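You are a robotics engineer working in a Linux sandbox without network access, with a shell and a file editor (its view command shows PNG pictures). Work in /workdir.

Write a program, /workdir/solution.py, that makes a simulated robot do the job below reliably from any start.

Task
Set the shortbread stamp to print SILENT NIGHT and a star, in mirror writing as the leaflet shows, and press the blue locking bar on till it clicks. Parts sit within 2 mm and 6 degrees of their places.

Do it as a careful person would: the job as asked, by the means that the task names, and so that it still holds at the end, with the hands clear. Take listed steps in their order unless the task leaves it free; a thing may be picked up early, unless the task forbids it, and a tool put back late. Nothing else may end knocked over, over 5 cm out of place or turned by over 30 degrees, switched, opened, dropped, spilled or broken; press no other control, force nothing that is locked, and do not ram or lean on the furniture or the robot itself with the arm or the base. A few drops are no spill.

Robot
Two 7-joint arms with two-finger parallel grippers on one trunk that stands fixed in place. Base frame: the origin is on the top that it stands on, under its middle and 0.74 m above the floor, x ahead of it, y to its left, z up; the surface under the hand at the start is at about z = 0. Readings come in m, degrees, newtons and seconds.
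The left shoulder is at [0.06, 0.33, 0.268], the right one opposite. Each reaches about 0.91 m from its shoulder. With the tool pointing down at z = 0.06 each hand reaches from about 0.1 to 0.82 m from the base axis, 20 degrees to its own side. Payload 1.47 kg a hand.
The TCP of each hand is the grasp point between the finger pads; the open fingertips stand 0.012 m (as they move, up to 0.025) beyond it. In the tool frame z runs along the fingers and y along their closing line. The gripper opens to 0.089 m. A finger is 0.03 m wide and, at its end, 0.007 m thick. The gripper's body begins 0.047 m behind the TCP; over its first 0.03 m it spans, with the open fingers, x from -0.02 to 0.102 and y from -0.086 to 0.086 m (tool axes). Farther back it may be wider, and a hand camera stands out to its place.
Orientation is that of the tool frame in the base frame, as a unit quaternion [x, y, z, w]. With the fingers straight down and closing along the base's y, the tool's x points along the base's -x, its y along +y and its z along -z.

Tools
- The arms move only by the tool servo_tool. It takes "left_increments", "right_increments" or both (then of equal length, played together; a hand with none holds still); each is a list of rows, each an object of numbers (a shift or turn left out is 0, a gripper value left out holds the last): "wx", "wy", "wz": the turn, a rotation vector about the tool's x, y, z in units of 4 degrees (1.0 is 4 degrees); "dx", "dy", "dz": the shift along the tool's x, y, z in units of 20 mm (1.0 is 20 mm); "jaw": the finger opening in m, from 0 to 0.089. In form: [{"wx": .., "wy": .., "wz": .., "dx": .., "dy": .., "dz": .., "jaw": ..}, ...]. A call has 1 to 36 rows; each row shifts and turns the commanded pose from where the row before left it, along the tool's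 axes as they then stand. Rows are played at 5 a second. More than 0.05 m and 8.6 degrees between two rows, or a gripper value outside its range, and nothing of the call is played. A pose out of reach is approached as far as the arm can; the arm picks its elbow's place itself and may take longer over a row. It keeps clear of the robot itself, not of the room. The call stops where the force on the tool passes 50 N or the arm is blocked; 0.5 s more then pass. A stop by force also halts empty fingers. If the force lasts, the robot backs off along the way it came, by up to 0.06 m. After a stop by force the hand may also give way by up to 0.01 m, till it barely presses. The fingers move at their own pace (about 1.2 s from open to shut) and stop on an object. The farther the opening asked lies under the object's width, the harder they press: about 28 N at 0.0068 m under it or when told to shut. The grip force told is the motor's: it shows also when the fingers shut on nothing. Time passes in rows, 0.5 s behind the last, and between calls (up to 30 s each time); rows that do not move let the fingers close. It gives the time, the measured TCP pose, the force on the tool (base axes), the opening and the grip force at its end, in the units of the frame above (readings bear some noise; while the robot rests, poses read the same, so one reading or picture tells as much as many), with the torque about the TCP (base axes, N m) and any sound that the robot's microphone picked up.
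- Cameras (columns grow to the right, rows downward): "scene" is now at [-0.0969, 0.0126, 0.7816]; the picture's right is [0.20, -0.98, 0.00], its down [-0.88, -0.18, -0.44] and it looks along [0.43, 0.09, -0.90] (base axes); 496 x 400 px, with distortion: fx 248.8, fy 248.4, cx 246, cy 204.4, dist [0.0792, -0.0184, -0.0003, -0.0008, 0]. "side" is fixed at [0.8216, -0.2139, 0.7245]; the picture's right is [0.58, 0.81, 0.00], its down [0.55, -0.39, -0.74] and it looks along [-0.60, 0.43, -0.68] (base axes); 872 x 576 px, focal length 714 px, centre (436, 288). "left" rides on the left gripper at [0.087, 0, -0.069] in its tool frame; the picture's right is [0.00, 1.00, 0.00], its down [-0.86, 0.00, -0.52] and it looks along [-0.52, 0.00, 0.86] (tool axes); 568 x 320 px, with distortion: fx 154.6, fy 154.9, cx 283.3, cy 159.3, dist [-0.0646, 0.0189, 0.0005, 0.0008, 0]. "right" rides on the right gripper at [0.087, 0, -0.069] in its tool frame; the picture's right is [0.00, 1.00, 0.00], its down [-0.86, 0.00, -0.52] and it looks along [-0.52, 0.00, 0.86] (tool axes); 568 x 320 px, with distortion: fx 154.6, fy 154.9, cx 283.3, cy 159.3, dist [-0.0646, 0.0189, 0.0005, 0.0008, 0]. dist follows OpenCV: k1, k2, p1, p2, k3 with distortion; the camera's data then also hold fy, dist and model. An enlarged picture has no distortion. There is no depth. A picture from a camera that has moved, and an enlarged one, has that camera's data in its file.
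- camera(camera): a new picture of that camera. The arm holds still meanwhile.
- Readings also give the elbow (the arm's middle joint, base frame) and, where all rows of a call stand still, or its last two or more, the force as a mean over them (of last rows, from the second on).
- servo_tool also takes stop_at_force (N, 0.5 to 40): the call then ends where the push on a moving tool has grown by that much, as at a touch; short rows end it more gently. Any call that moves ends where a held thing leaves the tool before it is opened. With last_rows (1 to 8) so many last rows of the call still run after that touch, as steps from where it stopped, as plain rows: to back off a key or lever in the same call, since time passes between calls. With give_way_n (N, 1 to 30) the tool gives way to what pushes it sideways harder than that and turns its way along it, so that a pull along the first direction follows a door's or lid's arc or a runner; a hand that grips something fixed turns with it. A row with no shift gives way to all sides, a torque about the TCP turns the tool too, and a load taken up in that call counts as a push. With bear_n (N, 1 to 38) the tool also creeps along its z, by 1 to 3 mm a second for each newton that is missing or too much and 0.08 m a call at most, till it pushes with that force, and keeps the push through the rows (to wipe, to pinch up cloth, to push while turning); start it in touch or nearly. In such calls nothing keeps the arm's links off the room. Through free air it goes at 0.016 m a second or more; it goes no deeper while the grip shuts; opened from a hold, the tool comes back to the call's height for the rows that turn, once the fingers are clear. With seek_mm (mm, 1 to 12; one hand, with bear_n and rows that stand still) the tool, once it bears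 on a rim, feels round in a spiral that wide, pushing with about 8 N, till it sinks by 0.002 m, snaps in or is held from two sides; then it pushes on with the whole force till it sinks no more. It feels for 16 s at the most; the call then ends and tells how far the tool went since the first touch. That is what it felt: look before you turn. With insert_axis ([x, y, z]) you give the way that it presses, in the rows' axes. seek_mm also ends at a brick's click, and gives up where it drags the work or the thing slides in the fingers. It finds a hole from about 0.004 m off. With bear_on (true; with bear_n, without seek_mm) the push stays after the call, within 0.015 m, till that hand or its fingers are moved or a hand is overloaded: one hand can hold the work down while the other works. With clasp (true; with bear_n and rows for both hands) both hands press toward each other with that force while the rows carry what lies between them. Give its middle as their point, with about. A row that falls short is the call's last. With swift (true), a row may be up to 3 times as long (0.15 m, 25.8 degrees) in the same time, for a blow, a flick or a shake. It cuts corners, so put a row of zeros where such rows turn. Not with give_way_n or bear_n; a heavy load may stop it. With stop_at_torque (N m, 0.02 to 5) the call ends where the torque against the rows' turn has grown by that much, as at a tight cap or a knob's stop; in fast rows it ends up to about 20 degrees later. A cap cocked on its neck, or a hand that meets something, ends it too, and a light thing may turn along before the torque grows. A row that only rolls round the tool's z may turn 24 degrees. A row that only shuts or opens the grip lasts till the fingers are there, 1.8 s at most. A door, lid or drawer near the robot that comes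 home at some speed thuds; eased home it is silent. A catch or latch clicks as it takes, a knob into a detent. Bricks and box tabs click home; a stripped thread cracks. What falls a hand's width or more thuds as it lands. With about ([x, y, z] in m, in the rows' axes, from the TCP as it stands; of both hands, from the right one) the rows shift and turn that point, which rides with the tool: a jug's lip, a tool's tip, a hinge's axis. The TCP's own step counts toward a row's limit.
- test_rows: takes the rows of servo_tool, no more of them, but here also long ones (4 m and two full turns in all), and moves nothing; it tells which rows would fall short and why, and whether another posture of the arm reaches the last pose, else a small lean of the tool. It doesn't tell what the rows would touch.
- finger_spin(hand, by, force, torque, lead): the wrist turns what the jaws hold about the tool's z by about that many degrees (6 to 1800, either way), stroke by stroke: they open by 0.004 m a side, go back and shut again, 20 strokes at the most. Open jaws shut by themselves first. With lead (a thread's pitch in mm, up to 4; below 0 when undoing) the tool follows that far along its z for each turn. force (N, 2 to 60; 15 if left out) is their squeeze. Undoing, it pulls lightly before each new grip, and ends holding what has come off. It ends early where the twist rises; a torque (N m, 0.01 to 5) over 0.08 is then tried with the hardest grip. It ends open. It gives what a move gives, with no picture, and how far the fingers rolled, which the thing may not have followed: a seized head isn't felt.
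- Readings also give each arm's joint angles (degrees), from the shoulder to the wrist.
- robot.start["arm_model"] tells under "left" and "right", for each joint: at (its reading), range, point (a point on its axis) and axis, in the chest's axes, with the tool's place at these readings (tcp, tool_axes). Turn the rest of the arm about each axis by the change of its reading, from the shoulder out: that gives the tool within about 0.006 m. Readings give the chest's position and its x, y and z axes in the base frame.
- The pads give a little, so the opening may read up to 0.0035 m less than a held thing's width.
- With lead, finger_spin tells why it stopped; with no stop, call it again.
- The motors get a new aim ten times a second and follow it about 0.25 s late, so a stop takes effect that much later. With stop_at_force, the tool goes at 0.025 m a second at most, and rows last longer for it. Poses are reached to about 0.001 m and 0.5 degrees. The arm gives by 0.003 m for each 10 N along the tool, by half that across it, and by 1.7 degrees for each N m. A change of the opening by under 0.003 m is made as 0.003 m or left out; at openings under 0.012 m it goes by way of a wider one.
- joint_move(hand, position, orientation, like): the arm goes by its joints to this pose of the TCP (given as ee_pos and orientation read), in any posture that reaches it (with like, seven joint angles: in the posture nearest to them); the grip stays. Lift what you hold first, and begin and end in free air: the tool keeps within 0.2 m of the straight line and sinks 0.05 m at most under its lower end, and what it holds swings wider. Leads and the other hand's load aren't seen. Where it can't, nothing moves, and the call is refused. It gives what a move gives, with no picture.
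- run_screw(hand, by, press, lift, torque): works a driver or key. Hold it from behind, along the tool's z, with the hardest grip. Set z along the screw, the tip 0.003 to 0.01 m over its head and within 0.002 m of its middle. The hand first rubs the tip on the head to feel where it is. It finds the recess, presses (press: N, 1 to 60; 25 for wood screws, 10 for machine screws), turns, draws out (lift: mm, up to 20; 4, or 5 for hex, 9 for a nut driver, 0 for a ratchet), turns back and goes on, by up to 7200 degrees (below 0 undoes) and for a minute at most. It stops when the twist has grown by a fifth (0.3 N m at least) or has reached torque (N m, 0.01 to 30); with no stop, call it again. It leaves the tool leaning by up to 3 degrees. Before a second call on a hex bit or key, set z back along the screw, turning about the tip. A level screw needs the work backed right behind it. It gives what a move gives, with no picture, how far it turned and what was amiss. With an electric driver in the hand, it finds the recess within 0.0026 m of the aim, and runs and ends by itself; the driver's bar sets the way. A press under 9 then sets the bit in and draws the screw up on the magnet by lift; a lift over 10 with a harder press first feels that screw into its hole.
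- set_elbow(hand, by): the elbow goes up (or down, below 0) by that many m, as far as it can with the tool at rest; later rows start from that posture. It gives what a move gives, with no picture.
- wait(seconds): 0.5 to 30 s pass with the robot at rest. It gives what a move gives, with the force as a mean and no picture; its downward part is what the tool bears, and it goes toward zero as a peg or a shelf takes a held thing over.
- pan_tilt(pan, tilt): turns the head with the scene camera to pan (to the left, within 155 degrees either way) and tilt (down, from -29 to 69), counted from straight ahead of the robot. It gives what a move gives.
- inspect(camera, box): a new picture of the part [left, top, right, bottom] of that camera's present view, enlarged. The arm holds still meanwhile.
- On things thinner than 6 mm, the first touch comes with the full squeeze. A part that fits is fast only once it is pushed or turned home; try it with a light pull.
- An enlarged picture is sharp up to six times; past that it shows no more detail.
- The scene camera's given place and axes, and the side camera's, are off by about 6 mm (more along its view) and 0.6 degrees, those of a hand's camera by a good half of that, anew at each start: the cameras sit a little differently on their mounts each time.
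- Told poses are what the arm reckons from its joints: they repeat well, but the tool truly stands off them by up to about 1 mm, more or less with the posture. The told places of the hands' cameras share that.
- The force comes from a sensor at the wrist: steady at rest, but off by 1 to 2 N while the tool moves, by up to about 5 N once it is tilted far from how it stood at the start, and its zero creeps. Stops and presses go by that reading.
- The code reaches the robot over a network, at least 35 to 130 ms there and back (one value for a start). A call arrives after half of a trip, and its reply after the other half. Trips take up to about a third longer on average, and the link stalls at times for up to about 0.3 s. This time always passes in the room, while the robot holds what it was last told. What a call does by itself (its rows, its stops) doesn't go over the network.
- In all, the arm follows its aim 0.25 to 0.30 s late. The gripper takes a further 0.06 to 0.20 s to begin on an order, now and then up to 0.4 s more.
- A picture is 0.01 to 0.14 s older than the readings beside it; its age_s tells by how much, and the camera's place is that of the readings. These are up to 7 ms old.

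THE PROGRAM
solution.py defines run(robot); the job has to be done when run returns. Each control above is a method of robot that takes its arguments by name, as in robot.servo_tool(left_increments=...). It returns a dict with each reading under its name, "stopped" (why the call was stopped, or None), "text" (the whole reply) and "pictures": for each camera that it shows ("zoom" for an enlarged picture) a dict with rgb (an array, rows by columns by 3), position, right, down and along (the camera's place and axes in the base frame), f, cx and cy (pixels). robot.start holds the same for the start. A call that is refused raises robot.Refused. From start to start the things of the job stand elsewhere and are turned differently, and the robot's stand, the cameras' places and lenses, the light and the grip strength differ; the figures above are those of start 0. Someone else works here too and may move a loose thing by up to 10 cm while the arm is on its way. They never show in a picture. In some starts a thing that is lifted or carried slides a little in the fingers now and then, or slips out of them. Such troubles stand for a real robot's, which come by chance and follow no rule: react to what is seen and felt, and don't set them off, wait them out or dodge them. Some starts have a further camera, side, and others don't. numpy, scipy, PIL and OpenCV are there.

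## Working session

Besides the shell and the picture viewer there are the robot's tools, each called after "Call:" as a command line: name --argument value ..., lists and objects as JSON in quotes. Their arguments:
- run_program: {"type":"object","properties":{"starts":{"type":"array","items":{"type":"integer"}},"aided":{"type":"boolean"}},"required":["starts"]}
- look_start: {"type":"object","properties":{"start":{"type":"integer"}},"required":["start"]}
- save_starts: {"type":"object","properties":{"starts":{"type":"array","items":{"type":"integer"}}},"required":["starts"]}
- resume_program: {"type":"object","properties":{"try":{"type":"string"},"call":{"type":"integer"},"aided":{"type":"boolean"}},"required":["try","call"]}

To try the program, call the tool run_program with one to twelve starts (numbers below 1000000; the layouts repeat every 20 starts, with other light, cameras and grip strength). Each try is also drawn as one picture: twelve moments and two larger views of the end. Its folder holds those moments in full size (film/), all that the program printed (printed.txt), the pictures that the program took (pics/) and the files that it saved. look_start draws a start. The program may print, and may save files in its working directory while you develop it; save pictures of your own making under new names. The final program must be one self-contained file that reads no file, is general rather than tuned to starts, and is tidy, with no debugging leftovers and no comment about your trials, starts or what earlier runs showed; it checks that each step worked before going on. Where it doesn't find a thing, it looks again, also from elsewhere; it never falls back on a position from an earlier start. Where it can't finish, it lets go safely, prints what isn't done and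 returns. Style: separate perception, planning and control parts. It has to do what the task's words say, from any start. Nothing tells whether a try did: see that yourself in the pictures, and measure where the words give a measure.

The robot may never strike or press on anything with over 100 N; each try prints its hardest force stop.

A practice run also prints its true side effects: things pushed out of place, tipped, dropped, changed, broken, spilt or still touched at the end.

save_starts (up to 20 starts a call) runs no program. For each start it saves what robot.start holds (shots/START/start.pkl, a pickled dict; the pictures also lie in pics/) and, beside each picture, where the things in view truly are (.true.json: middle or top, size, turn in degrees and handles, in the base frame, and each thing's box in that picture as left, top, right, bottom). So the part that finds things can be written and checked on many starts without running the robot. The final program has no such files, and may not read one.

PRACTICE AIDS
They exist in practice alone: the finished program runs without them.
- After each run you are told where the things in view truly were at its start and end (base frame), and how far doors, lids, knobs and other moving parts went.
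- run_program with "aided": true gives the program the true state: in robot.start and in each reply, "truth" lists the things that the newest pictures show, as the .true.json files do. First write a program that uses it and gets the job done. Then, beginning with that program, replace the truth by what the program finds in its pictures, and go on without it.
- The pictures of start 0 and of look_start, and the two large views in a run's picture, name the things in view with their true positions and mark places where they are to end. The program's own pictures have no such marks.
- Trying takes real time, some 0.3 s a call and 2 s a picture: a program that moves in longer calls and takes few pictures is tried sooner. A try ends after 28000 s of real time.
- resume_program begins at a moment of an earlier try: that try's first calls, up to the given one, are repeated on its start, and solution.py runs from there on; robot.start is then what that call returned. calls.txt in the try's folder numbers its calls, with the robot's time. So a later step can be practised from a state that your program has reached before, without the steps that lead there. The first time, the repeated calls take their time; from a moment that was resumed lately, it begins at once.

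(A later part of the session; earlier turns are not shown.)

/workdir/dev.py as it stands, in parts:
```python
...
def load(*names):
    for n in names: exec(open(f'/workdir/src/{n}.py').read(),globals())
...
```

```bash
cd /workdir && cat src/c_parts.py src/d_perception.py src/e_planning.py src/g_control.py
```

```text
# =============================================================================
# The parts
# =============================================================================

@dataclass
class Outline:
    """Sample points on the edges that a part shows in a picture, in the part's axes.

    An edge lies between the faces `top` and `side`. A printed edge (dark = 1) is darker
    away from `side`; the other edges are rounded and may show either way round.
    """
    points: np.ndarray
    top: np.ndarray
    side: np.ndarray
    dark: np.ndarray
    weight: np.ndarray

    def __add__(self, other):
        return Outline(*(np.concatenate([a, b]) for a, b in zip(vars(self).values(), vars(other).values())))

    def __getitem__(self, keep):
        return Outline(*(values[keep] for values in vars(self).values()))


def edge(a, b, top, side, step, dark=0, weight=1.0, trim=1.2 * MM):
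    length = np.linalg.norm(b - a)
    count = max(1, int(round((length - 2 * trim) / step)))
    part = (trim + (np.arange(count) + 0.5) / count * (length - 2 * trim)) / length
    ones = np.ones(count)
    return Outline(a + np.outer(part, b - a), np.outer(ones, top), np.outer(ones, side),
                   dark * ones, weight * ones)


def joined(outlines):
    first, *rest = outlines
    return sum(rest, first)


def rim(corners, level, step, top=Z, **style):
    """The four level edges of a box at its low (0) or high (1) end."""
    low, high = corners
    z = corners[level][2]
    ring = np.array([(low[0], low[1], z), (high[0], low[1], z), (high[0], high[1], z), (low[0], high[1], z)])
    return joined([edge(ring[k], ring[(k + 1) % 4], top, side, step, **style)
                   for k, side in enumerate((-Y, X, Y, -X))])


def uprights(corners, step, **style):
    return joined([edge(np.array([corners[i][0], corners[j][1], corners[0][2]]),
                        np.array([corners[i][0], corners[j][1], corners[1][2]]),
                        X * (2 * i - 1), Y * (2 * j - 1), step, **style)
                   for i in (0, 1) for j in (0, 1)])


def moved(corners, x, y):
    return corners + np.array([x, y, 0]) * MM


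# =============================================================================
# Perception: pictures and model fitting
# =============================================================================

PIXEL_CENTRE = 0.5
EDGE_ROUNDING = 0.6 * MM


class View:
    """An undistorted picture with its camera's pose."""

    def __init__(self, picture, mount_error=np.eye(4)):
        self.rgb = picture["rgb"].astype(np.float32)
        self.f = float(picture["f"])
        self.centre = np.array([picture["cx"], picture["cy"]], float) - PIXEL_CENTRE
        axes = Rotation.from_matrix(np.column_stack([picture[k] for k in ("right", "down", "along")]))
        self.told = frame(picture["position"], axes.as_rotvec(degrees=True))
        self.pose = self.told @ mount_error
        self.smooth = cv2.GaussianBlur(self.rgb, (0, 0), 0.8)
        self.blockers = NO_BOXES

    @property
    def eye(self):
        return self.pose[:3, 3]

    def project(self, points):
        seen = (points - self.eye) @ self.pose[:3, :3]
        return self.centre + self.f * seen[..., :2] / np.maximum(seen[..., 2:], 1e-6)

    def on_level(self, pixels, z):
        """Where the rays through these pixels meet the level plane at z."""
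        flat = (np.asarray(pixels, float) - self.centre) / self.f
        rays = np.concatenate([flat, np.ones_like(flat[..., :1])], axis=-1) @ self.pose[:3, :3].T
        return self.eye + rays * ((z - self.eye[2]) / np.minimum(rays[..., 2:], -1e-6))

    def contains(self, pixels, border=0.0):
        size = np.array(self.rgb.shape[1::-1]) - 1
        return ((pixels >= border) & (pixels <= size - border)).all(axis=-1)

    def sample(self, pixels, image=None):
        pixels = pixels.astype(np.float32)
        return cv2.remap(self.smooth if image is None else image, pixels[..., 0], pixels[..., 1],
                         cv2.INTER_LINEAR, borderMode=cv2.BORDER_REPLICATE)

    def scale_at(self, point):
        """Pixels per metre at this point of the room."""
        return self.f / ((point - self.eye) @ self.pose[:3, 2])


def visible_edges(view, outline, solid, pose):
    """The edge samples that a view shows: outline, room points, pixels and picture normals."""
    eye = apply(inverse(pose), view.eye)
    sight = unit(eye - outline.points)
    on_top, on_side = (sight * outline.top).sum(1), (sight * outline.side).sum(1)
    tangent, bisector = np.cross(outline.top, outline.side), outline.top + outline.side
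    across = unit(np.cross(tangent, sight))
    across *= np.sign((across * np.where(outline.dark[:, None] > 0, outline.side, bisector)).sum(1))[:, None]
    crest = np.where(((on_top > 0) & (on_side > 0))[:, None], unit(bisector), across)
    local = outline.points + (outline.dark == 0)[:, None] * EDGE_ROUNDING * (crest - bisector)
    points = apply(pose, local)
    pixels = view.project(points)
    keep = np.where(outline.dark > 0, on_top > 0.2, np.maximum(on_top, on_side) > 0) & view.contains(pixels, 2)
    keep &= ~solid.grown(-0.15 * MM).hide(eye, outline.points) & ~view.blockers.hide(view.eye, points)
    points, pixels = points[keep], pixels[keep]
    ahead = unit(view.project(points + MM * tangent[keep] @ pose[:3, :3].T) - pixels)
    normals = np.column_stack([-ahead[:, 1], ahead[:, 0]])
    outward = view.project(points + MM * across[keep] @ pose[:3, :3].T) - pixels
    return outline[keep], points, pixels, normals * np.sign((normals * outward).sum(1))[:, None]


def nearest_steps(view, pixels, normals, dark, reach):
    """For each sample, the offset in pixels of the nearest clear step in colour, and its clearness."""
    along = np.arange(-np.ceil(reach) - 2, np.ceil(reach) + 2.5, 0.5)
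    line = pixels[:, None] + along[:, None] * normals[:, None]
    beside = 1.5 * normals[:, None, ::-1] * (1, -1)
    profile = (view.sample(line - beside) + view.sample(line) + view.sample(line + beside)) / 3
    slope = (profile[:, 2:] - profile[:, :-2]) / (profile.mean(axis=(1, 2))[:, None, None] + 25)
    strength = np.where(dark[:, None] > 0, slope.mean(axis=2), np.sqrt((slope ** 2).mean(axis=2)))
    before, here, after = strength[:, :-2], strength[:, 1:-1], strength[:, 2:]
    along = along[2:-2]
    merit = np.where((here >= before) & (here > after) & (here > 0), here, 0) * np.exp(-2 * (along / reach) ** 2)
    best = (np.arange(len(pixels)), merit.argmax(axis=1))
    bend = np.minimum(before[best] - 2 * here[best] + after[best], -1e-9)
    offset = along[best[1]] + 0.25 * np.clip((before[best] - after[best]) / bend, -1, 1)
    peak = np.where(merit[best] > 0, here[best], 0)
    return offset, peak ** 2 / (peak ** 2 + 0.02 ** 2)


@dataclass
class Fit:
    """A fitted pose, the share of its visible edges that the pictures confirm, and their number."""
    pose: np.ndarray
    support: float
    samples: int


def fit_outline(views, outline, solid, pose, reach, give=(1.0,) * 3 + (90.0,) * 3, axes=np.eye(3)):
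    """Moves a part's pose till its outline lies on the edges in the pictures.

    reach is how far off (m) the edges may be at first; give is how far the pose may be
    expected to be off, in m along and in degrees about the given axes.
    """
    stiffness = np.append(1 / np.concatenate([give[:3], np.radians(give[3:])]) ** 2, 1 / 0.5 ** 2)
    total, support, samples = np.zeros(7), 0.0, 0
    for narrowing in (1, 1, 0.7, 0.5, 0.35, 0.25, 0.15, 0.1, 0.1):
        rows, misses, weights, confirmed = [], [], [], []
        for view in views:
            seen, points, pixels, normals = visible_edges(view, outline, solid, pose)
            if not len(points):
                continue
            scale = view.scale_at(pose[:3, 3])
            width = max(2.0, reach * narrowing * scale)
            offset, clear = nearest_steps(view, pixels, normals, seen.dark, width)
            offset = offset - total[6] * seen.dark
            ray = (points - view.eye) @ view.pose[:3, :3]
            pull = np.column_stack([normals, -(normals * ray[:, :2]).sum(1) / ray[:, 2]])
            pull = (pull * view.f / ray[:, 2:]) @ view.pose[:3, :3].T
            rows.append(np.column_stack([pull @ axes, np.cross(points - pose[:3, 3], pull) @ axes, seen.dark]))
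            misses.append(offset)
            weights.append(seen.weight * clear / (1 + (offset / (0.35 * width)) ** 2) ** 2 / (0.6 * width) ** 2)
            confirmed.append(clear * np.exp(-0.5 * (offset / max(1.0, 0.3 * MM * scale)) ** 2))
        if not rows:
            break
        rows, misses, weights, confirmed = map(np.concatenate, (rows, misses, weights, confirmed))
        step = np.linalg.solve(rows.T @ (weights[:, None] * rows) + np.diag(stiffness),
                               rows.T @ (weights * misses) - stiffness * total)
        total += step
        pose = frame(pose[:3, 3] + axes @ step[:3], np.degrees(axes @ step[3:6])) @ shifted(pose, -pose[:3, 3])
        support, samples = float(confirmed.mean()), len(confirmed)
    return Fit(pose, support, samples)


# =============================================================================
# Planning: room to move, routes and viewpoints
# =============================================================================

ROW_SHIFT, ROW_TURN = 0.04, 8.0


def hand_pose(pos, yaw, pitch=0.0, roll=0.0):
    """The tool pointing down, turned by yaw; a pitch above 0 raises its camera."""
    return frame(pos) @ turned(Z, yaw) @ turned(X, roll) @ TOOL_DOWN @ turned(Y, pitch)


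def hand_angles(pose):
    """Yaw, roll and pitch of a tool pose."""
    return Rotation.from_matrix((pose @ TOOL_DOWN)[:3, :3]).as_euler("ZXY", degrees=True)


def sweep(start, end, laps=0, shift=ROW_SHIFT):
    """Evenly spaced tool poses after start up to end, with extra laps of yaw."""
    first, last = hand_angles(start), hand_angles(end)
    change = wrap(last - first) + (360 * laps, 0, 0)
    span = np.hypot(change[0], change[2]) + abs(change[1])
    count = max(1, int(np.ceil(distance(start, end) / shift)), int(np.ceil(span / ROW_TURN)))
    poses = []
    for part in np.arange(1, count + 1) / count:
        yaw, roll, pitch = first + part * change
        poses.append(hand_pose(start[:3, 3] + part * (end[:3, 3] - start[:3, 3]), yaw, pitch, roll))
    return poses


def viewpoint(target, reach, yaw, pitch=0.0, slant=22.0):
    """The tool pose whose camera has the target this far off, slant degrees off the fingers' line."""
    pose = hand_pose((0, 0, 0), yaw, pitch)
    sight = np.array([-np.sin(np.radians(slant)), 0, np.cos(np.radians(slant))])
    return shifted(pose, target - apply(pose, CAMERA_IN_TOOL[:3, 3] + reach * sight))


def balls_gap(a, b):
    apart = np.linalg.norm(a[..., :, None, :3] - b[:, :3], axis=-1)
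    return (apart - a[..., :, None, 3] - b[:, 3]).min(axis=(-2, -1))


class Room:
    """Tells how much room one arm has among the things and the rest of the robot."""
    FINGER_MARGIN, BODY_MARGIN, ARM_MARGIN = 1.2 * MM, 7 * MM, 8 * MM

    def __init__(self, chain, things, other_arm):
        self.chain, self.things = chain, things
        self.others = np.vstack([HEAD_POST, other_arm])
        self.robot = np.vstack([self.others, chain.column])

    def for_hand(self, pose, gap, load=NO_BOXES):
        """Room beyond the margins for the hand and what it carries; below 0: too tight."""
        near, body = (finger_boxes(gap) + load).at(pose), body_boxes(gap).at(pose)
        to_robot = ((near + body).distance_to(self.robot[:, :3]) - self.robot[:, 3]).min()
        return min(near.gap_to(self.things) - self.FINGER_MARGIN,
                   body.gap_to(self.things) - self.BODY_MARGIN, to_robot - self.BODY_MARGIN)

    def for_arm(self, poses):
        """Room for the arm's links at each tool pose, and the joint angles there."""
        joints, reached = self.chain.postures(poses)
        balls = self.chain.balls(joints)
        flat = balls.reshape(-1, 4)
        to_things = (self.things.distance_to(flat[:, :3]) - flat[:, 3]).reshape(len(joints), -1)
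        room = np.minimum.reduce([to_things.min(axis=1), balls_gap(balls, self.others),
                                  balls_gap(balls[:, -5:], self.chain.column)])
        return np.where(reached, room - self.ARM_MARGIN, -1.0), joints

    def admits(self, poses, gap, load=NO_BOXES, spare=0.0):
        return (all(self.for_hand(pose, gap, load) >= spare for pose in poses)
                and self.for_arm(poses)[0].min() >= 0)

    def routes(self, start, roll_joint, end, gap, load=NO_BOXES):
        """Free routes from start to end as lists of poses, the plainest first."""
        side = np.sign(self.chain.shoulder[1])
        spare = min(12 * MM, 0.5 * self.for_hand(start, gap, load), 0.5 * self.for_hand(end, gap, load))
        for height, hub in itertools.product((0, 0.15, 0.24, 0.36), (None, 0.12, 0.3, -0.05)):
            rise, fall = (shifted(p, Z * max(0, height - p[2, 3])) for p in (start, end))
            for laps in (0, 1, -1):
                if hub is None:
                    legs = [sweep(rise, fall, laps)]
                else:
                    place = np.array([0.32, side * hub, max(rise[2, 3], fall[2, 3])])
                    arrive, leave = (shifted(p, place - p[:3, 3]) for p in (rise, fall))
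                    legs = [sweep(rise, arrive), sweep(arrive, leave, laps), sweep(leave, fall)]
                if distance(start, rise) > 0:
                    legs = [sweep(start, rise), [rise]] + legs
                if distance(fall, end) > 0:
                    legs = legs + [[fall], sweep(fall, end)]
                path = [pose for leg in legs for pose in leg]
                room, joints = self.for_arm([start] + path)
                roll = roll_joint + np.cumsum(wrap(np.diff(joints[:, 6])))
                if (np.abs(roll).max() < max(185, abs(roll_joint) + 1) and room[1:].min() >= min(0, room[0])
                        and all(self.for_hand(pose, gap, load) >= spare for pose in path)):
                    yield path


# =============================================================================
# Control
# =============================================================================

class Trouble(Exception):
    """A step did not work out."""


class Link:
    """Calls the robot and keeps its latest readings."""

    def __init__(self, robot):
        self.robot, self.readings = robot, dict(robot.start)

    def call(self, control, **arguments):
        reply = getattr(self.robot, control)(**arguments)
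        self.readings.update(reply)
        return reply


def increments(start, poses):
    rows = []
    for before, after in zip([start] + poses, poses):
        step = inverse(before) @ after
        values = np.concatenate([step[:3, 3] / 0.02, rotvec(step) / 4.0])
        rows.append(dict(zip(("dx", "dy", "dz", "wx", "wy", "wz"), map(float, values))))
    return rows


class Arm:
    """One arm with its gripper and its hand camera."""

    def __init__(self, link, name):
        self.link, self.name = link, name
        start = link.robot.start
        chest = from_axes(*np.array(start["chest axes"], float), start["chest position"])
        self.chain = Chain(start["arm_model"][name], chest)
        self.lens = start["pictures"][name]
        self.mount_error = np.eye(4)
        self.aim = self.pose

    def reading(self, key):
        return np.array(self.link.readings[f"{self.name}_{key}"], float)

    @property
    def pose(self):
        turn = Rotation.from_quat(self.reading("orientation")).as_rotvec(degrees=True)
        return frame(self.reading("ee_pos"), turn)

    @property
    def gap(self):
        return float(self.reading("finger_gap"))

    @property
    def joints(self):
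        return self.reading("joint angles")

    def balls(self):
        """Balls that cover this arm and its hand as they stand."""
        hand = apply(self.pose, [(0, 0, -0.11), (0, 0.04, -0.05), (0, -0.04, -0.05), (0, 0, -0.01),
                                 (0.09, 0, -0.08)])
        return np.vstack([self.chain.column, self.chain.balls(self.joints[None])[0],
                          np.column_stack([hand, np.full(len(hand), 0.06)])])

    def reaches(self, poses):
        """Asks the robot whether the arm can follow these poses."""
        stride = int(np.ceil(len(poses) / 35))
        rows = increments(self.aim, poses[stride - 1:-1:stride] + poses[-1:])
        return "fall short" not in self.link.robot.test_rows(**{f"{self.name}_increments": rows})["text"]

    def play(self, poses, jaw=None, **options):
        """Moves through the poses, one row each; returns why it stopped early, or None."""
        for first in range(0, len(poses), 36):
            part = poses[first:first + 36]
            rows = increments(self.aim, part)
            if jaw is not None:
                rows = [dict(row, jaw=float(jaw)) for row in rows]
            stopped = self.link.call("servo_tool", **{f"{self.name}_increments": rows}, **options)["stopped"]
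            self.aim = self.pose if stopped else part[-1]
            if stopped:
                return stopped
        return None

    def move(self, end, shift=ROW_SHIFT, rest=0, jaw=None, **options):
        return self.play(sweep(self.aim, end, shift=shift) + [end] * rest, jaw, **options)

    def set_jaw(self, gap):
        self.play([self.aim], gap)

    def snap(self, target, zoom):
        """An enlarged picture from the hand camera around a point of the room."""
        lens = self.lens
        height, width = lens["rgb"].shape[:2]
        seen = apply(inverse(self.pose @ CAMERA_IN_TOOL @ self.mount_error), target)
        reach = np.array([width, height]) / (2 * zoom * lens["f"])
        k1, k2 = lens.get("dist", (0, 0))[:2]
        box = []
        for corner in (seen[:2] / seen[2] - reach, seen[:2] / seen[2] + reach):
            r2 = min(corner @ corner, 3.0)
            pixel = np.array([lens["cx"], lens["cy"]]) + lens["f"] * corner * (1 + k1 * r2 + k2 * r2 ** 2)
            box += [int(round(v)) for v in np.clip(pixel, 0, (width, height))]
        picture = self.link.robot.inspect(camera=self.name, box=box)["pictures"]["zoom"]
        return View(picture, self.mount_error)
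```

```bash
cd /workdir && cat dev.py show.py collect.py t_plate.py t_tile.py
```

```text
import pickle,glob,time,sys
from show import sheet
def load(*names):
    for n in names: exec(open(f'/workdir/src/{n}.py').read(),globals())
def draw(view,outline,solid,pose,sc=1,im=None,col=(255,0,0)):
    if im is None: im=cv2.resize(view.rgb.astype('u1'),None,fx=sc,fy=sc,interpolation=cv2.INTER_CUBIC)
    _,_,px,_=visible_edges(view,outline,solid,pose)
    for p in (px+0.5)*sc-0.5: cv2.circle(im,(int(p[0]*16),int(p[1]*16)),12,col,-1,cv2.LINE_AA,4)
    return im
import sys,pickle,numpy as np,cv2
def sheet(ims,out,cols,sc=1.0,labels=None):
    ims=[cv2.resize(np.ascontiguousarray(m),None,fx=sc,fy=sc,interpolation=cv2.INTER_AREA if sc<1 else cv2.INTER_CUBIC) for m in ims]
    h=max(m.shape[0] for m in ims); w=max(m.shape[1] for m in ims)
    W=np.zeros((h*((len(ims)+cols-1)//cols),w*cols,3),np.uint8)
    for i,m in enumerate(ims):
        if labels: cv2.putText(m,str(labels[i]),(2,12),0,0.42,(255,255,0),1)
        W[(i//cols)*h:(i//cols)*h+m.shape[0],(i%cols)*w:(i%cols)*w+m.shape[1]]=m
    cv2.imwrite(out,W[...,::-1])
if __name__=='__main__':
    V=[v for f in sys.argv[4:] for v in pickle.load(open(f,'rb'))['views'] if any(v['kind'].startswith(k) for k in sys.argv[1].split(','))]
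    sheet([v['pic']['rgb'] for v in V],'pics/m.png',int(sys.argv[2]),float(sys.argv[3]),[v['kind'] for v in V])
import pickle, time, os
class View:
    def __init__(s,p,e): s.p=p
def run(robot):
    link=Link(robot); arms={n:Arm(link,n) for n in ('left','right')}
    tag=os.path.basename(os.getcwd())
    truth={}
    def note(r):
        for t in r.get('truth',[]) if isinstance(r.get('truth',[]),list) else r['truth']['things']:
            if 'size' in t: truth[(t['name'],round(t['centre'][0],2),round(t['centre'][1],2))]=t
    note(robot.start)
    out=[]; log=[]
    def things():
        b=Boxes.spanning(((-1,-1,-0.1),(1,1,0.036)))
        lf=[t for t in truth.values() if 'leaflet' in t['name']]
        x0=lf[0]['centre'][0]-0.0965-0.008 if lf else 0.455
        return b+Boxes.spanning(((0,-1,0),(0.1,1,0.3))).at(frame((x0,0,0))@turned(Y,25))
    def room(a): return Room(a.chain,things(),arms['left' if a.name=='right' else 'right'].balls())
    def go(a,cands,jaw=None):
        rm=room(a); t0=time.time()
        for p in cands:
            if not rm.admits([p],a.gap,spare=0.008): continue
            for k,path in enumerate(rm.routes(a.aim,a.joints[6],p,a.gap)):
                if k>1: break
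                ok=a.reaches(path)
                if not ok: log.append(('noreach',a.name,np.round(p[:3,3],3),np.round(hand_angles(p)))); continue
                t1=time.time()
                s=a.play(path+[p],jaw)
                log.append((a.name,np.round(p[:3,3],3),np.round(hand_angles(p)),len(path),s,np.round((a.pose[:3,3]-p[:3,3])*1e3,1),np.round(a.joints),np.round(a.chain.postures([p])[0][0]),round(t1-t0,1)))
                return True
        log.append(('FAILED',a.name,np.round(cands[0][:3,3],3))); return False
    def snap(a,P,z,kind):
        v=a.snap(np.array(P,float),z); out.append(dict(kind=kind,arm=a.name,pic=v.p,pose=a.pose,gap=a.gap,target=np.array(P)))
    def park(a):
        s=np.sign(a.chain.shoulder[1]); go(a,[hand_pose((0.28,s*0.5,0.25),-s*90)],0.03)
    def by_yaw(a,f,yaws):
        y0=hand_angles(a.aim)[0]
        return [f(y) for y in sorted(yaws,key=lambda y:abs(wrap(y-y0)))]
    get=lambda n:[t for t in truth.values() if t['name']==n][0]
    plate=get('stamp plate'); pc=np.array(plate['centre']); pc[2]=0.024
    for a in arms.values(): park(a)
    for a in arms.values():
        s=np.sign(a.chain.shoulder[1]); c=np.array([0.29,pc[1]+s*0.2,0.02])
        if go(a,[viewpoint(c,0.40,y,12,12) for y in (0,180)]):
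            note(robot.camera(camera=a.name))
            snap(a,c,1.3,'wide')
            for dx in (-0.09,0.1): snap(a,c+[dx,0,0],3.2,'mid')
        for y,p in ((0,15),(-s*90,0),(180,20),(s*90,-5)):
            if go(a,[viewpoint(pc,0.24,y+d,p,15) for d in (0,20,-20,40,-40)]): snap(a,pc,2.2,'plate')
        for t in list(truth.values()):
            P=np.array(t['centre'])
            if 'tile' in t['name'] and (P[1]-pc[1])*s>0:
                if t['tilt']:
                    for y in (0,120,240):
                        if go(a,[viewpoint(P,d,y+e,p) for d in (0.19,0.26,0.33) for p in (0,20,-20) for e in (0,30,-30)]): snap(a,P,5,'odd '+t['name'])
                elif FULL:
                    if go(a,by_yaw(a,lambda y:viewpoint(P+[0,0,.011],0.18,y,22),range(0,360,45))+[viewpoint(P,0.25,y,0) for y in range(0,360,45)]): snap(a,P+[0,0,.011],6,'top '+t['name'])
                    if go(a,by_yaw(a,lambda y:viewpoint(P,0.17,y,-15,28),t['yaw']+np.arange(0,360,90))): snap(a,P,6,'side '+t['name'])
            if 'bar' in t['name'] and s<0:
                for y,p in ((0,20),(90,0),(-45,-10)):
                    if go(a,[viewpoint(P,d,y+e,p) for d in (0.2,0.26) for e in (0,20,-20)]): snap(a,P,2.5,'bar')
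        park(a)
    name=f"/workdir/data/c_{int(pc[0]*1000)}_{int(pc[1]*1000)}_{int(time.time())%10000}"
    pickle.dump(dict(views=out,truth=list(truth.values()),start=robot.start),open(name+'.pkl','wb'))
    open(name+'.log','w').write('\n'.join(' '.join(str(x) for x in l) for l in log))
    print(name,len(out),os.getcwd())
import dev; dev.load('a_geometry','b_robot','c_parts','d_perception'); from dev import *
np.set_printoptions(precision=2,suppress=True,linewidth=160)
po=joined([rim(moved(block(23,25,0,0),(k-2.5)*28,s*36),1,3*MM,dark=1) for k in range(6) for s in (1,-1)]+[rim(moved(block(163,6,0,0),0,56),1,3*MM,dark=1)])
cal={}
for f in glob.glob('data/c_*.pkl'):
    d=pickle.load(open(f,'rb')); t=[t for t in d['truth'] if t['name']=='stamp plate'][0]
    P0=frame([*t['centre'][:2],0.024])@turned(Z,t['yaw'])
    for arm in ('left','right'):
        obs=[]
        for v in d['views']:
            if v['arm']!=arm or v['kind'] not in('plate','wide'): continue
            V=View(v['pic'])
            r=max((fit_outline([V],po,NO_BOXES,shifted(P0,np.array(s)*MM),8*MM) for s in [(0,0,0),(3,3,0),(-3,3,0),(3,-3,0),(-3,-3,0)]),key=lambda r:r.support)
            r=fit_outline([V],po,NO_BOXES,r.pose,2*MM)
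            obs.append((V.told,inverse(V.pose)@r.pose,r.support))
        pts=np.array([[x,y,0] for x in(-.07,.07) for y in (-.04,.04)])
        for free in (0,1):
            def res(p):
                E=frame(p[:3]*MM,p[3:6]); P=frame(p[6:9]*MM)@P0@turned(Z,p[9])
                return np.concatenate([(apply(T@E,apply(S,pts)*(1+free*p[10]/100))-apply(P,pts)).ravel()*1e3 for T,S,_ in obs]+[[p[8]/0.5,p[10]*0.01]])
            s=least_squares(res,np.zeros(11)); print(arm,s.x,'rms',np.sqrt(np.mean(s.fun**2)).round(2),np.round([o[2] for o in obs],2))
            if not free: cal[(f,arm)]=(frame(s.x[:3]*MM,s.x[3:6]),frame(s.x[6:9]*MM)@P0@turned(Z,s.x[9]))
pickle.dump(cal,open('data/cal.pk','wb'))
import dev; dev.load('a_geometry','b_robot','c_parts','d_perception'); from dev import *
np.set_printoptions(precision=2,suppress=True,linewidth=160)
a,b=4.93,5.9
G={'T':[[(-a,b),(a,b)],[(0,b),(0,-b)]],'L':[[(4.65,b),(4.65,-b),(-4.65,-b)]],'E':[[(-4.65,b),(4.65,b),(4.65,-b),(-4.65,-b)],[(4.65,0),(-2.7,0)]],
'I':[[(0,b),(0,-b)],[(-2.1,b),(2.1,b)],[(-2.1,-b),(2.1,-b)]],'H':[[(-a,b),(-a,-b)],[(a,b),(a,-b)],[(-a,0),(a,0)]],'N':[[(-a,b),(-a,-b),(a,b),(a,-b)]],
'S':[[(-a,3.7),(-2.9,b),(2.9,b),(a,3.7),(a,2.1),(2.9,0),(-2.9,0),(-a,-2.1),(-a,-3.7),(-2.9,-b),(2.9,-b),(a,-3.7)]],
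'G':[[(-a,3.5),(-2.7,b),(2.5,b),(a,3.2),(a,-3.2),(2.5,-b),(-2.7,-b),(-a,-3.6),(-a,-0.6),(-1,-0.6)]],
'J':[[(-4.2,b),(-4.2,-3.2),(-1.8,-b),(2.1,-b),(4.2,-3.4)]],'O':[[(-a,3.1),(-2.5,b),(2.5,b),(a,3.1),(a,-3.1),(2.5,-b),(-2.5,-b),(-a,-3.1),(-a,3.1)]],'Y':[[(-a,b),(0,0),(a,b)],[(0,0),(0,-b)]]}
def mask(k):
    m=np.zeros((401,401),np.uint8); px=lambda p:np.round((np.array(p)*20+200)*16).astype(np.int32)
    if k=='*':
        t=np.arange(16)*np.pi/8; r=np.where(np.arange(16)%2,4.0,7.4); cv2.fillPoly(m,[px(np.c_[r*np.cos(t),r*np.sin(t)])],255,8,4)
    else: cv2.polylines(m,[px(s) for s in G[k]],False,255,44,8,4)
    return m
def glyph(k,z=21.6):
    m=mask(k); s=cv2.GaussianBlur(m.astype('f4'),(0,0),3); gy,gx=np.gradient(s)
    c=np.concatenate([c[::12,0] for c in cv2.findContours(m,cv2.RETR_LIST,cv2.CHAIN_APPROX_NONE)[0]])
    n=-unit(np.c_[gx[c[:,1],c[:,0]],gy[c[:,1],c[:,0]],0*c[:,0]]); o=np.ones(len(c))
    return Outline(np.c_[(c-200)/20,z*o]*MM,np.outer(o,Z),n,o,o)
FL,BD=block(22,24,0,6),block(17.6,18.6,6,19)
parts=dict(fb=rim(FL,0,MM,top=-Z),ft=rim(FL,1,MM),fu=uprights(FL,MM),bt=rim(BD,1,MM),bu=uprights(BD,MM))
solid=Boxes.spanning(FL,BD)
cal=pickle.load(open('data/cal.pk','rb')); acc={}; ims=[]; gp={}
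for f in glob.glob('data/c_*.pkl'):
    d=pickle.load(open(f,'rb'))
    for v in d['views']:
        if v['kind'][:3] not in('top','sid') or (f,v['arm']) not in cal: continue
        t=min([t for t in d['truth'] if 'tile' in t['name']],key=lambda t:np.linalg.norm(np.array(t['centre'][:2])-v['target'][:2]))
        k='*' if 'star' in t['name'] else t['name'][7].upper()
        V=View(v['pic'],cal[(f,v['arm'])][0]); T=frame([*t['centre'][:2],0.0102])@turned(Z,t['yaw'])
        g=glyph(k); give=(1,1,1e-6,1e-3,1e-3,90)
        r=fit_outline([V],g,NO_BOXES,T,2*MM,give); r=fit_outline([V],g+(parts['ft'] if v['kind'][:3]=='top' else g),solid,r.pose,1*MM,give)
        if r.support<0.6: print('bad',v['kind'],r.support); continue
        top=v['kind'][:3]
        for n,o in list(parts.items())+[('g',g)]:
            s,pts,px,nn=visible_edges(V,o,solid,r.pose)
            if not len(px): continue
            off,cl=nearest_steps(V,px,nn,s.dark,7); e=off/V.scale_at(r.pose[:3,3])*1e3
            eye=unit(apply(inverse(r.pose),V.eye)*[1,1,0])
            if n=='g':
                if top=='top':
                    q=apply(inverse(r.pose),V.on_level(px+off[:,None]*nn,r.pose[2,3]+0.0216))[:,:2]*1e3; gp.setdefault(k,[]).append(q)
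                acc.setdefault((top,n,'','all'),[]).extend(e); continue
            for sd,tp,ee,c in zip(s.side,s.top,e,cl):
                if n in('fu','bu'): acc.setdefault((top,n,'','near' if (sd+tp)@eye>0 else 'far'),[]).append(ee)
                elif c>0.3: acc.setdefault((top,n,'x' if abs(sd[0])>.5 else 'y','' if top=='top' else 'near' if sd@eye>.7 else 'far' if sd@eye<-.7 else 'lat'),[]).append(ee)
        if len(ims)<6 and k in 'SG*': ims.append(draw(V,joined([g,*parts.values()]),solid,r.pose,3)[150:800,500:1200])
        acc.setdefault((top,'pose','',''),[]).append((r.pose[:3,3]-T[:3,3])[:2]@unit((V.eye-T[:3,3])[:2])*1e3)
for k in sorted(acc): print(k,len(acc[k]),np.percentile(acc[k],[25,50,75]))
sheet(ims,'pics/m.png',3,0.8)
def dist(q,segs):
    D=[]
    for s in segs:
        for A,B in zip(s[:-1],s[1:]):
            t=np.clip((q-A)@(B-A)/((B-A)@(B-A)),0,1); D.append(np.linalg.norm(q-A-t[:,None]*(B-A),axis=1))
    return np.min(D,0)
for k in G:
    q=np.concatenate(gp[k]); p0=np.concatenate([np.array(s,float) for s in G[k]]); cut=np.cumsum([len(s) for s in G[k]])[:-1]
    s=least_squares(lambda p:np.r_[dist(q,np.split(p[1:].reshape(-1,2),cut))-p[0],0.1*(p[1:]-p0.ravel())],np.r_[1.1,p0.ravel()],loss='soft_l1',f_scale=0.05)
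    print(k,s.x[:1],s.x[1:].reshape(-1,2).round(2).tolist())
q=np.concatenate(gp['*']); th=np.abs((np.arctan2(q[:,1],q[:,0])+np.pi/8)%(np.pi/4)-np.pi/8); r=np.hypot(*q.T); m=(th>0.06)&(th<0.33)
c=np.polyfit((r*np.sin(th))[m],(r*np.cos(th))[m],1); print('star',c[1],c[1]/(np.cos(np.pi/8)-c[0]*np.sin(np.pi/8)))
```

View /workdir/start0/pics/000_side.png

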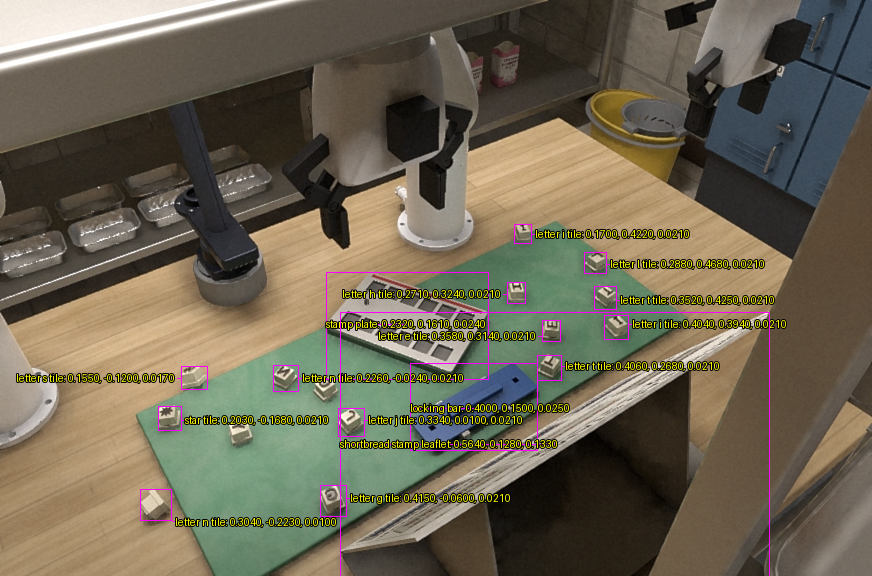

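```bash
cd /workdir && python3 show.py wide,mid 2 1.4 data/c_222_-72_551.pkl && cat shots/9/*side*.true.json 2>/dev/null | head -c 600; ls shots/9 shots/9/pics
```

```text
shots/9:
pics
start.pkl

shots/9/pics:
000_left.json
000_left.png
000_left.true.json
000_right.json
000_right.png
000_right.true.json
000_scene.json
000_scene.png
000_scene.true.json
000_side.json
000_side.png
000_side.true.json
```

View /workdir/pics/m.png

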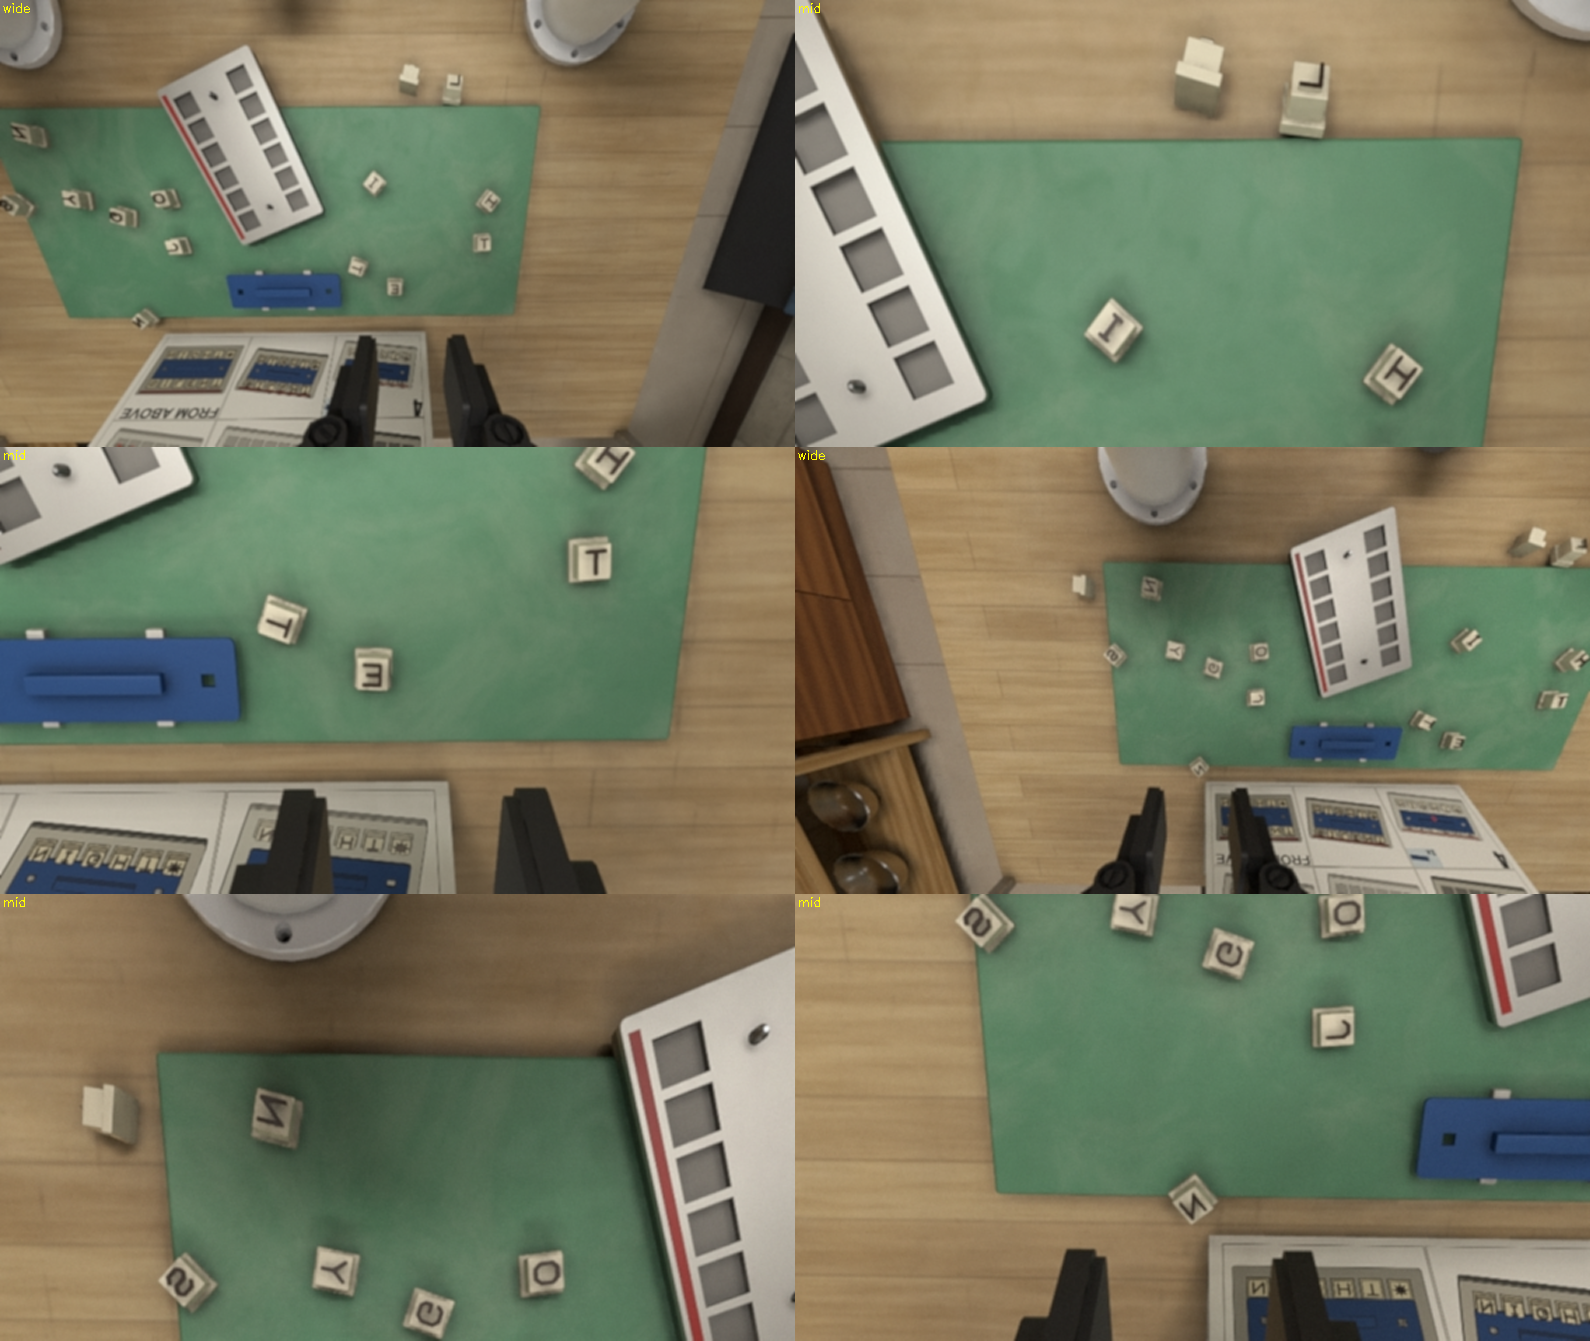

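```bash
cd /workdir && python3 show.py odd,bar 3 0.95 data/c_222_-72_551.pkl && cp pics/m.png pics/m1.png && python3 show.py top,side,plate 5 0.56 data/c_265_100_534.pkl && cp pics/m.png pics/m2.png; python3 - <<'E'
import json,glob
for s in range(20):
    T={}
    for f in glob.glob(f'/workdir/shots/{s}/pics/*.true.json'):
        j=json.load(open(f)); j=j['things'] if isinstance(j,dict) else j
        for t in j:
            if 'size' in t: T[(t['name'],tuple(t['centre']))]=t
    p=[t for t in T.values() if 'plate' in t['name']][0]
    print(s,'plate',p['centre'],p['yaw'],'| odd:',[(t['name'].replace('letter ','').replace(' tile',''),t['centre'],t['yaw'],t.get('tilt')) for t in T.values() if 'tile' in t['name'] and t.get('tilt')], len([t for t in T.values() if 'tile' in t['name']]))
E
```

```text
0 plate [0.232, 0.161, 0.024] 29.0 | odd: [('s', [0.155, -0.12, 0.017], 133.0, 31), ('n', [0.304, -0.223, 0.01], 99.0, 99)] 13
1 plate [0.237, -0.055, 0.024] -133.0 | odd: [] 13
2 plate [0.265, 0.05, 0.024] -90.0 | odd: [('s', [0.132, -0.17, 0.011], 79.0, 102)] 14
3 plate [0.244, 0.012, 0.024] 4.0 | odd: [('s', [0.148, -0.118, 0.015], -87.0, 37)] 13
4 plate [0.223, 0.073, 0.024] -173.0 | odd: [('h', [0.241, 0.416, 0.015], -13.0, 29), ('star', [0.13, -0.135, 0.01], -17.0, 99)] 13
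5 plate [0.266, 0.006, 0.024] -90.0 | odd: [('l', [0.15, 0.183, 0.015], 65.0, 30), ('h', [0.156, 0.223, 0.017], 45.0, 30)] 12
6 plate [0.248, -0.044, 0.024] -92.0 | odd: [('l', [0.145, 0.215, 0.015], -2.0, 39), ('n', [0.312, -0.426, 0.01], -123.0, 99)] 14
7 plate [0.249, -0.052, 0.024] -90.0 | odd: [('h', [0.138, 0.129, 0.011], -80.0, 102), ('star', [0.135, -0.156, 0.011], 63.0, 102)] 14
8 plate [0.265, 0.1, 0.024] -90.0 | odd: [] 14
9 plate [0.222, -0.072, 0.024] -159.0 | odd: [('l', [0.149, 0.188, 0.015], 83.0, 28), ('i', [0.139, 0.135, 0.011], -104.0, 102), ('star', [0.194, -0.428, 0.011], 170.0, 102)] 12
10 plate [0.265, 0.0, 0.024] -90.0 | odd: [('star', [0.139, -0.186, 0.01], 176.0, 99)] 14
11 plate [0.267, 0.061, 0.024] -90.0 | odd: [('s', [0.14, -0.121, 0.01], 159.0, 99)] 14
12 plate [0.254, 0.008, 0.024] -90.0 | odd: [] 14
13 plate [0.263, 0.142, 0.024] -91.0 | odd: [('star', [0.138, -0.012, 0.01], -147.0, 99)] 13
14 plate [0.22, 0.118, 0.024] -93.0 | odd: [('s', [0.156, -0.051, 0.017], -135.0, 33)] 13
15 plate [0.222, 0.05, 0.024] 150.0 | odd: [('i', [0.25, 0.426, 0.01], 75.0, 99)] 13
16 plate [0.221, -0.061, 0.024] 176.0 | odd: [('h', [0.233, 0.319, 0.015], -93.0, 42), ('t', [0.132, 0.127, 0.01], -14.0, 99)] 13
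17 plate [0.252, 0.002, 0.024] 3.0 | odd: [('e', [0.471, 0.146, 0.011], -94.0, 102)] 13
18 plate [0.224, -0.057, 0.024] 151.0 | odd: [] 13
19 plate [0.265, 0.05, 0.024] -91.0 | odd: [('i', [0.133, -0.067, 0.01], -177.0, 99)] 13
```

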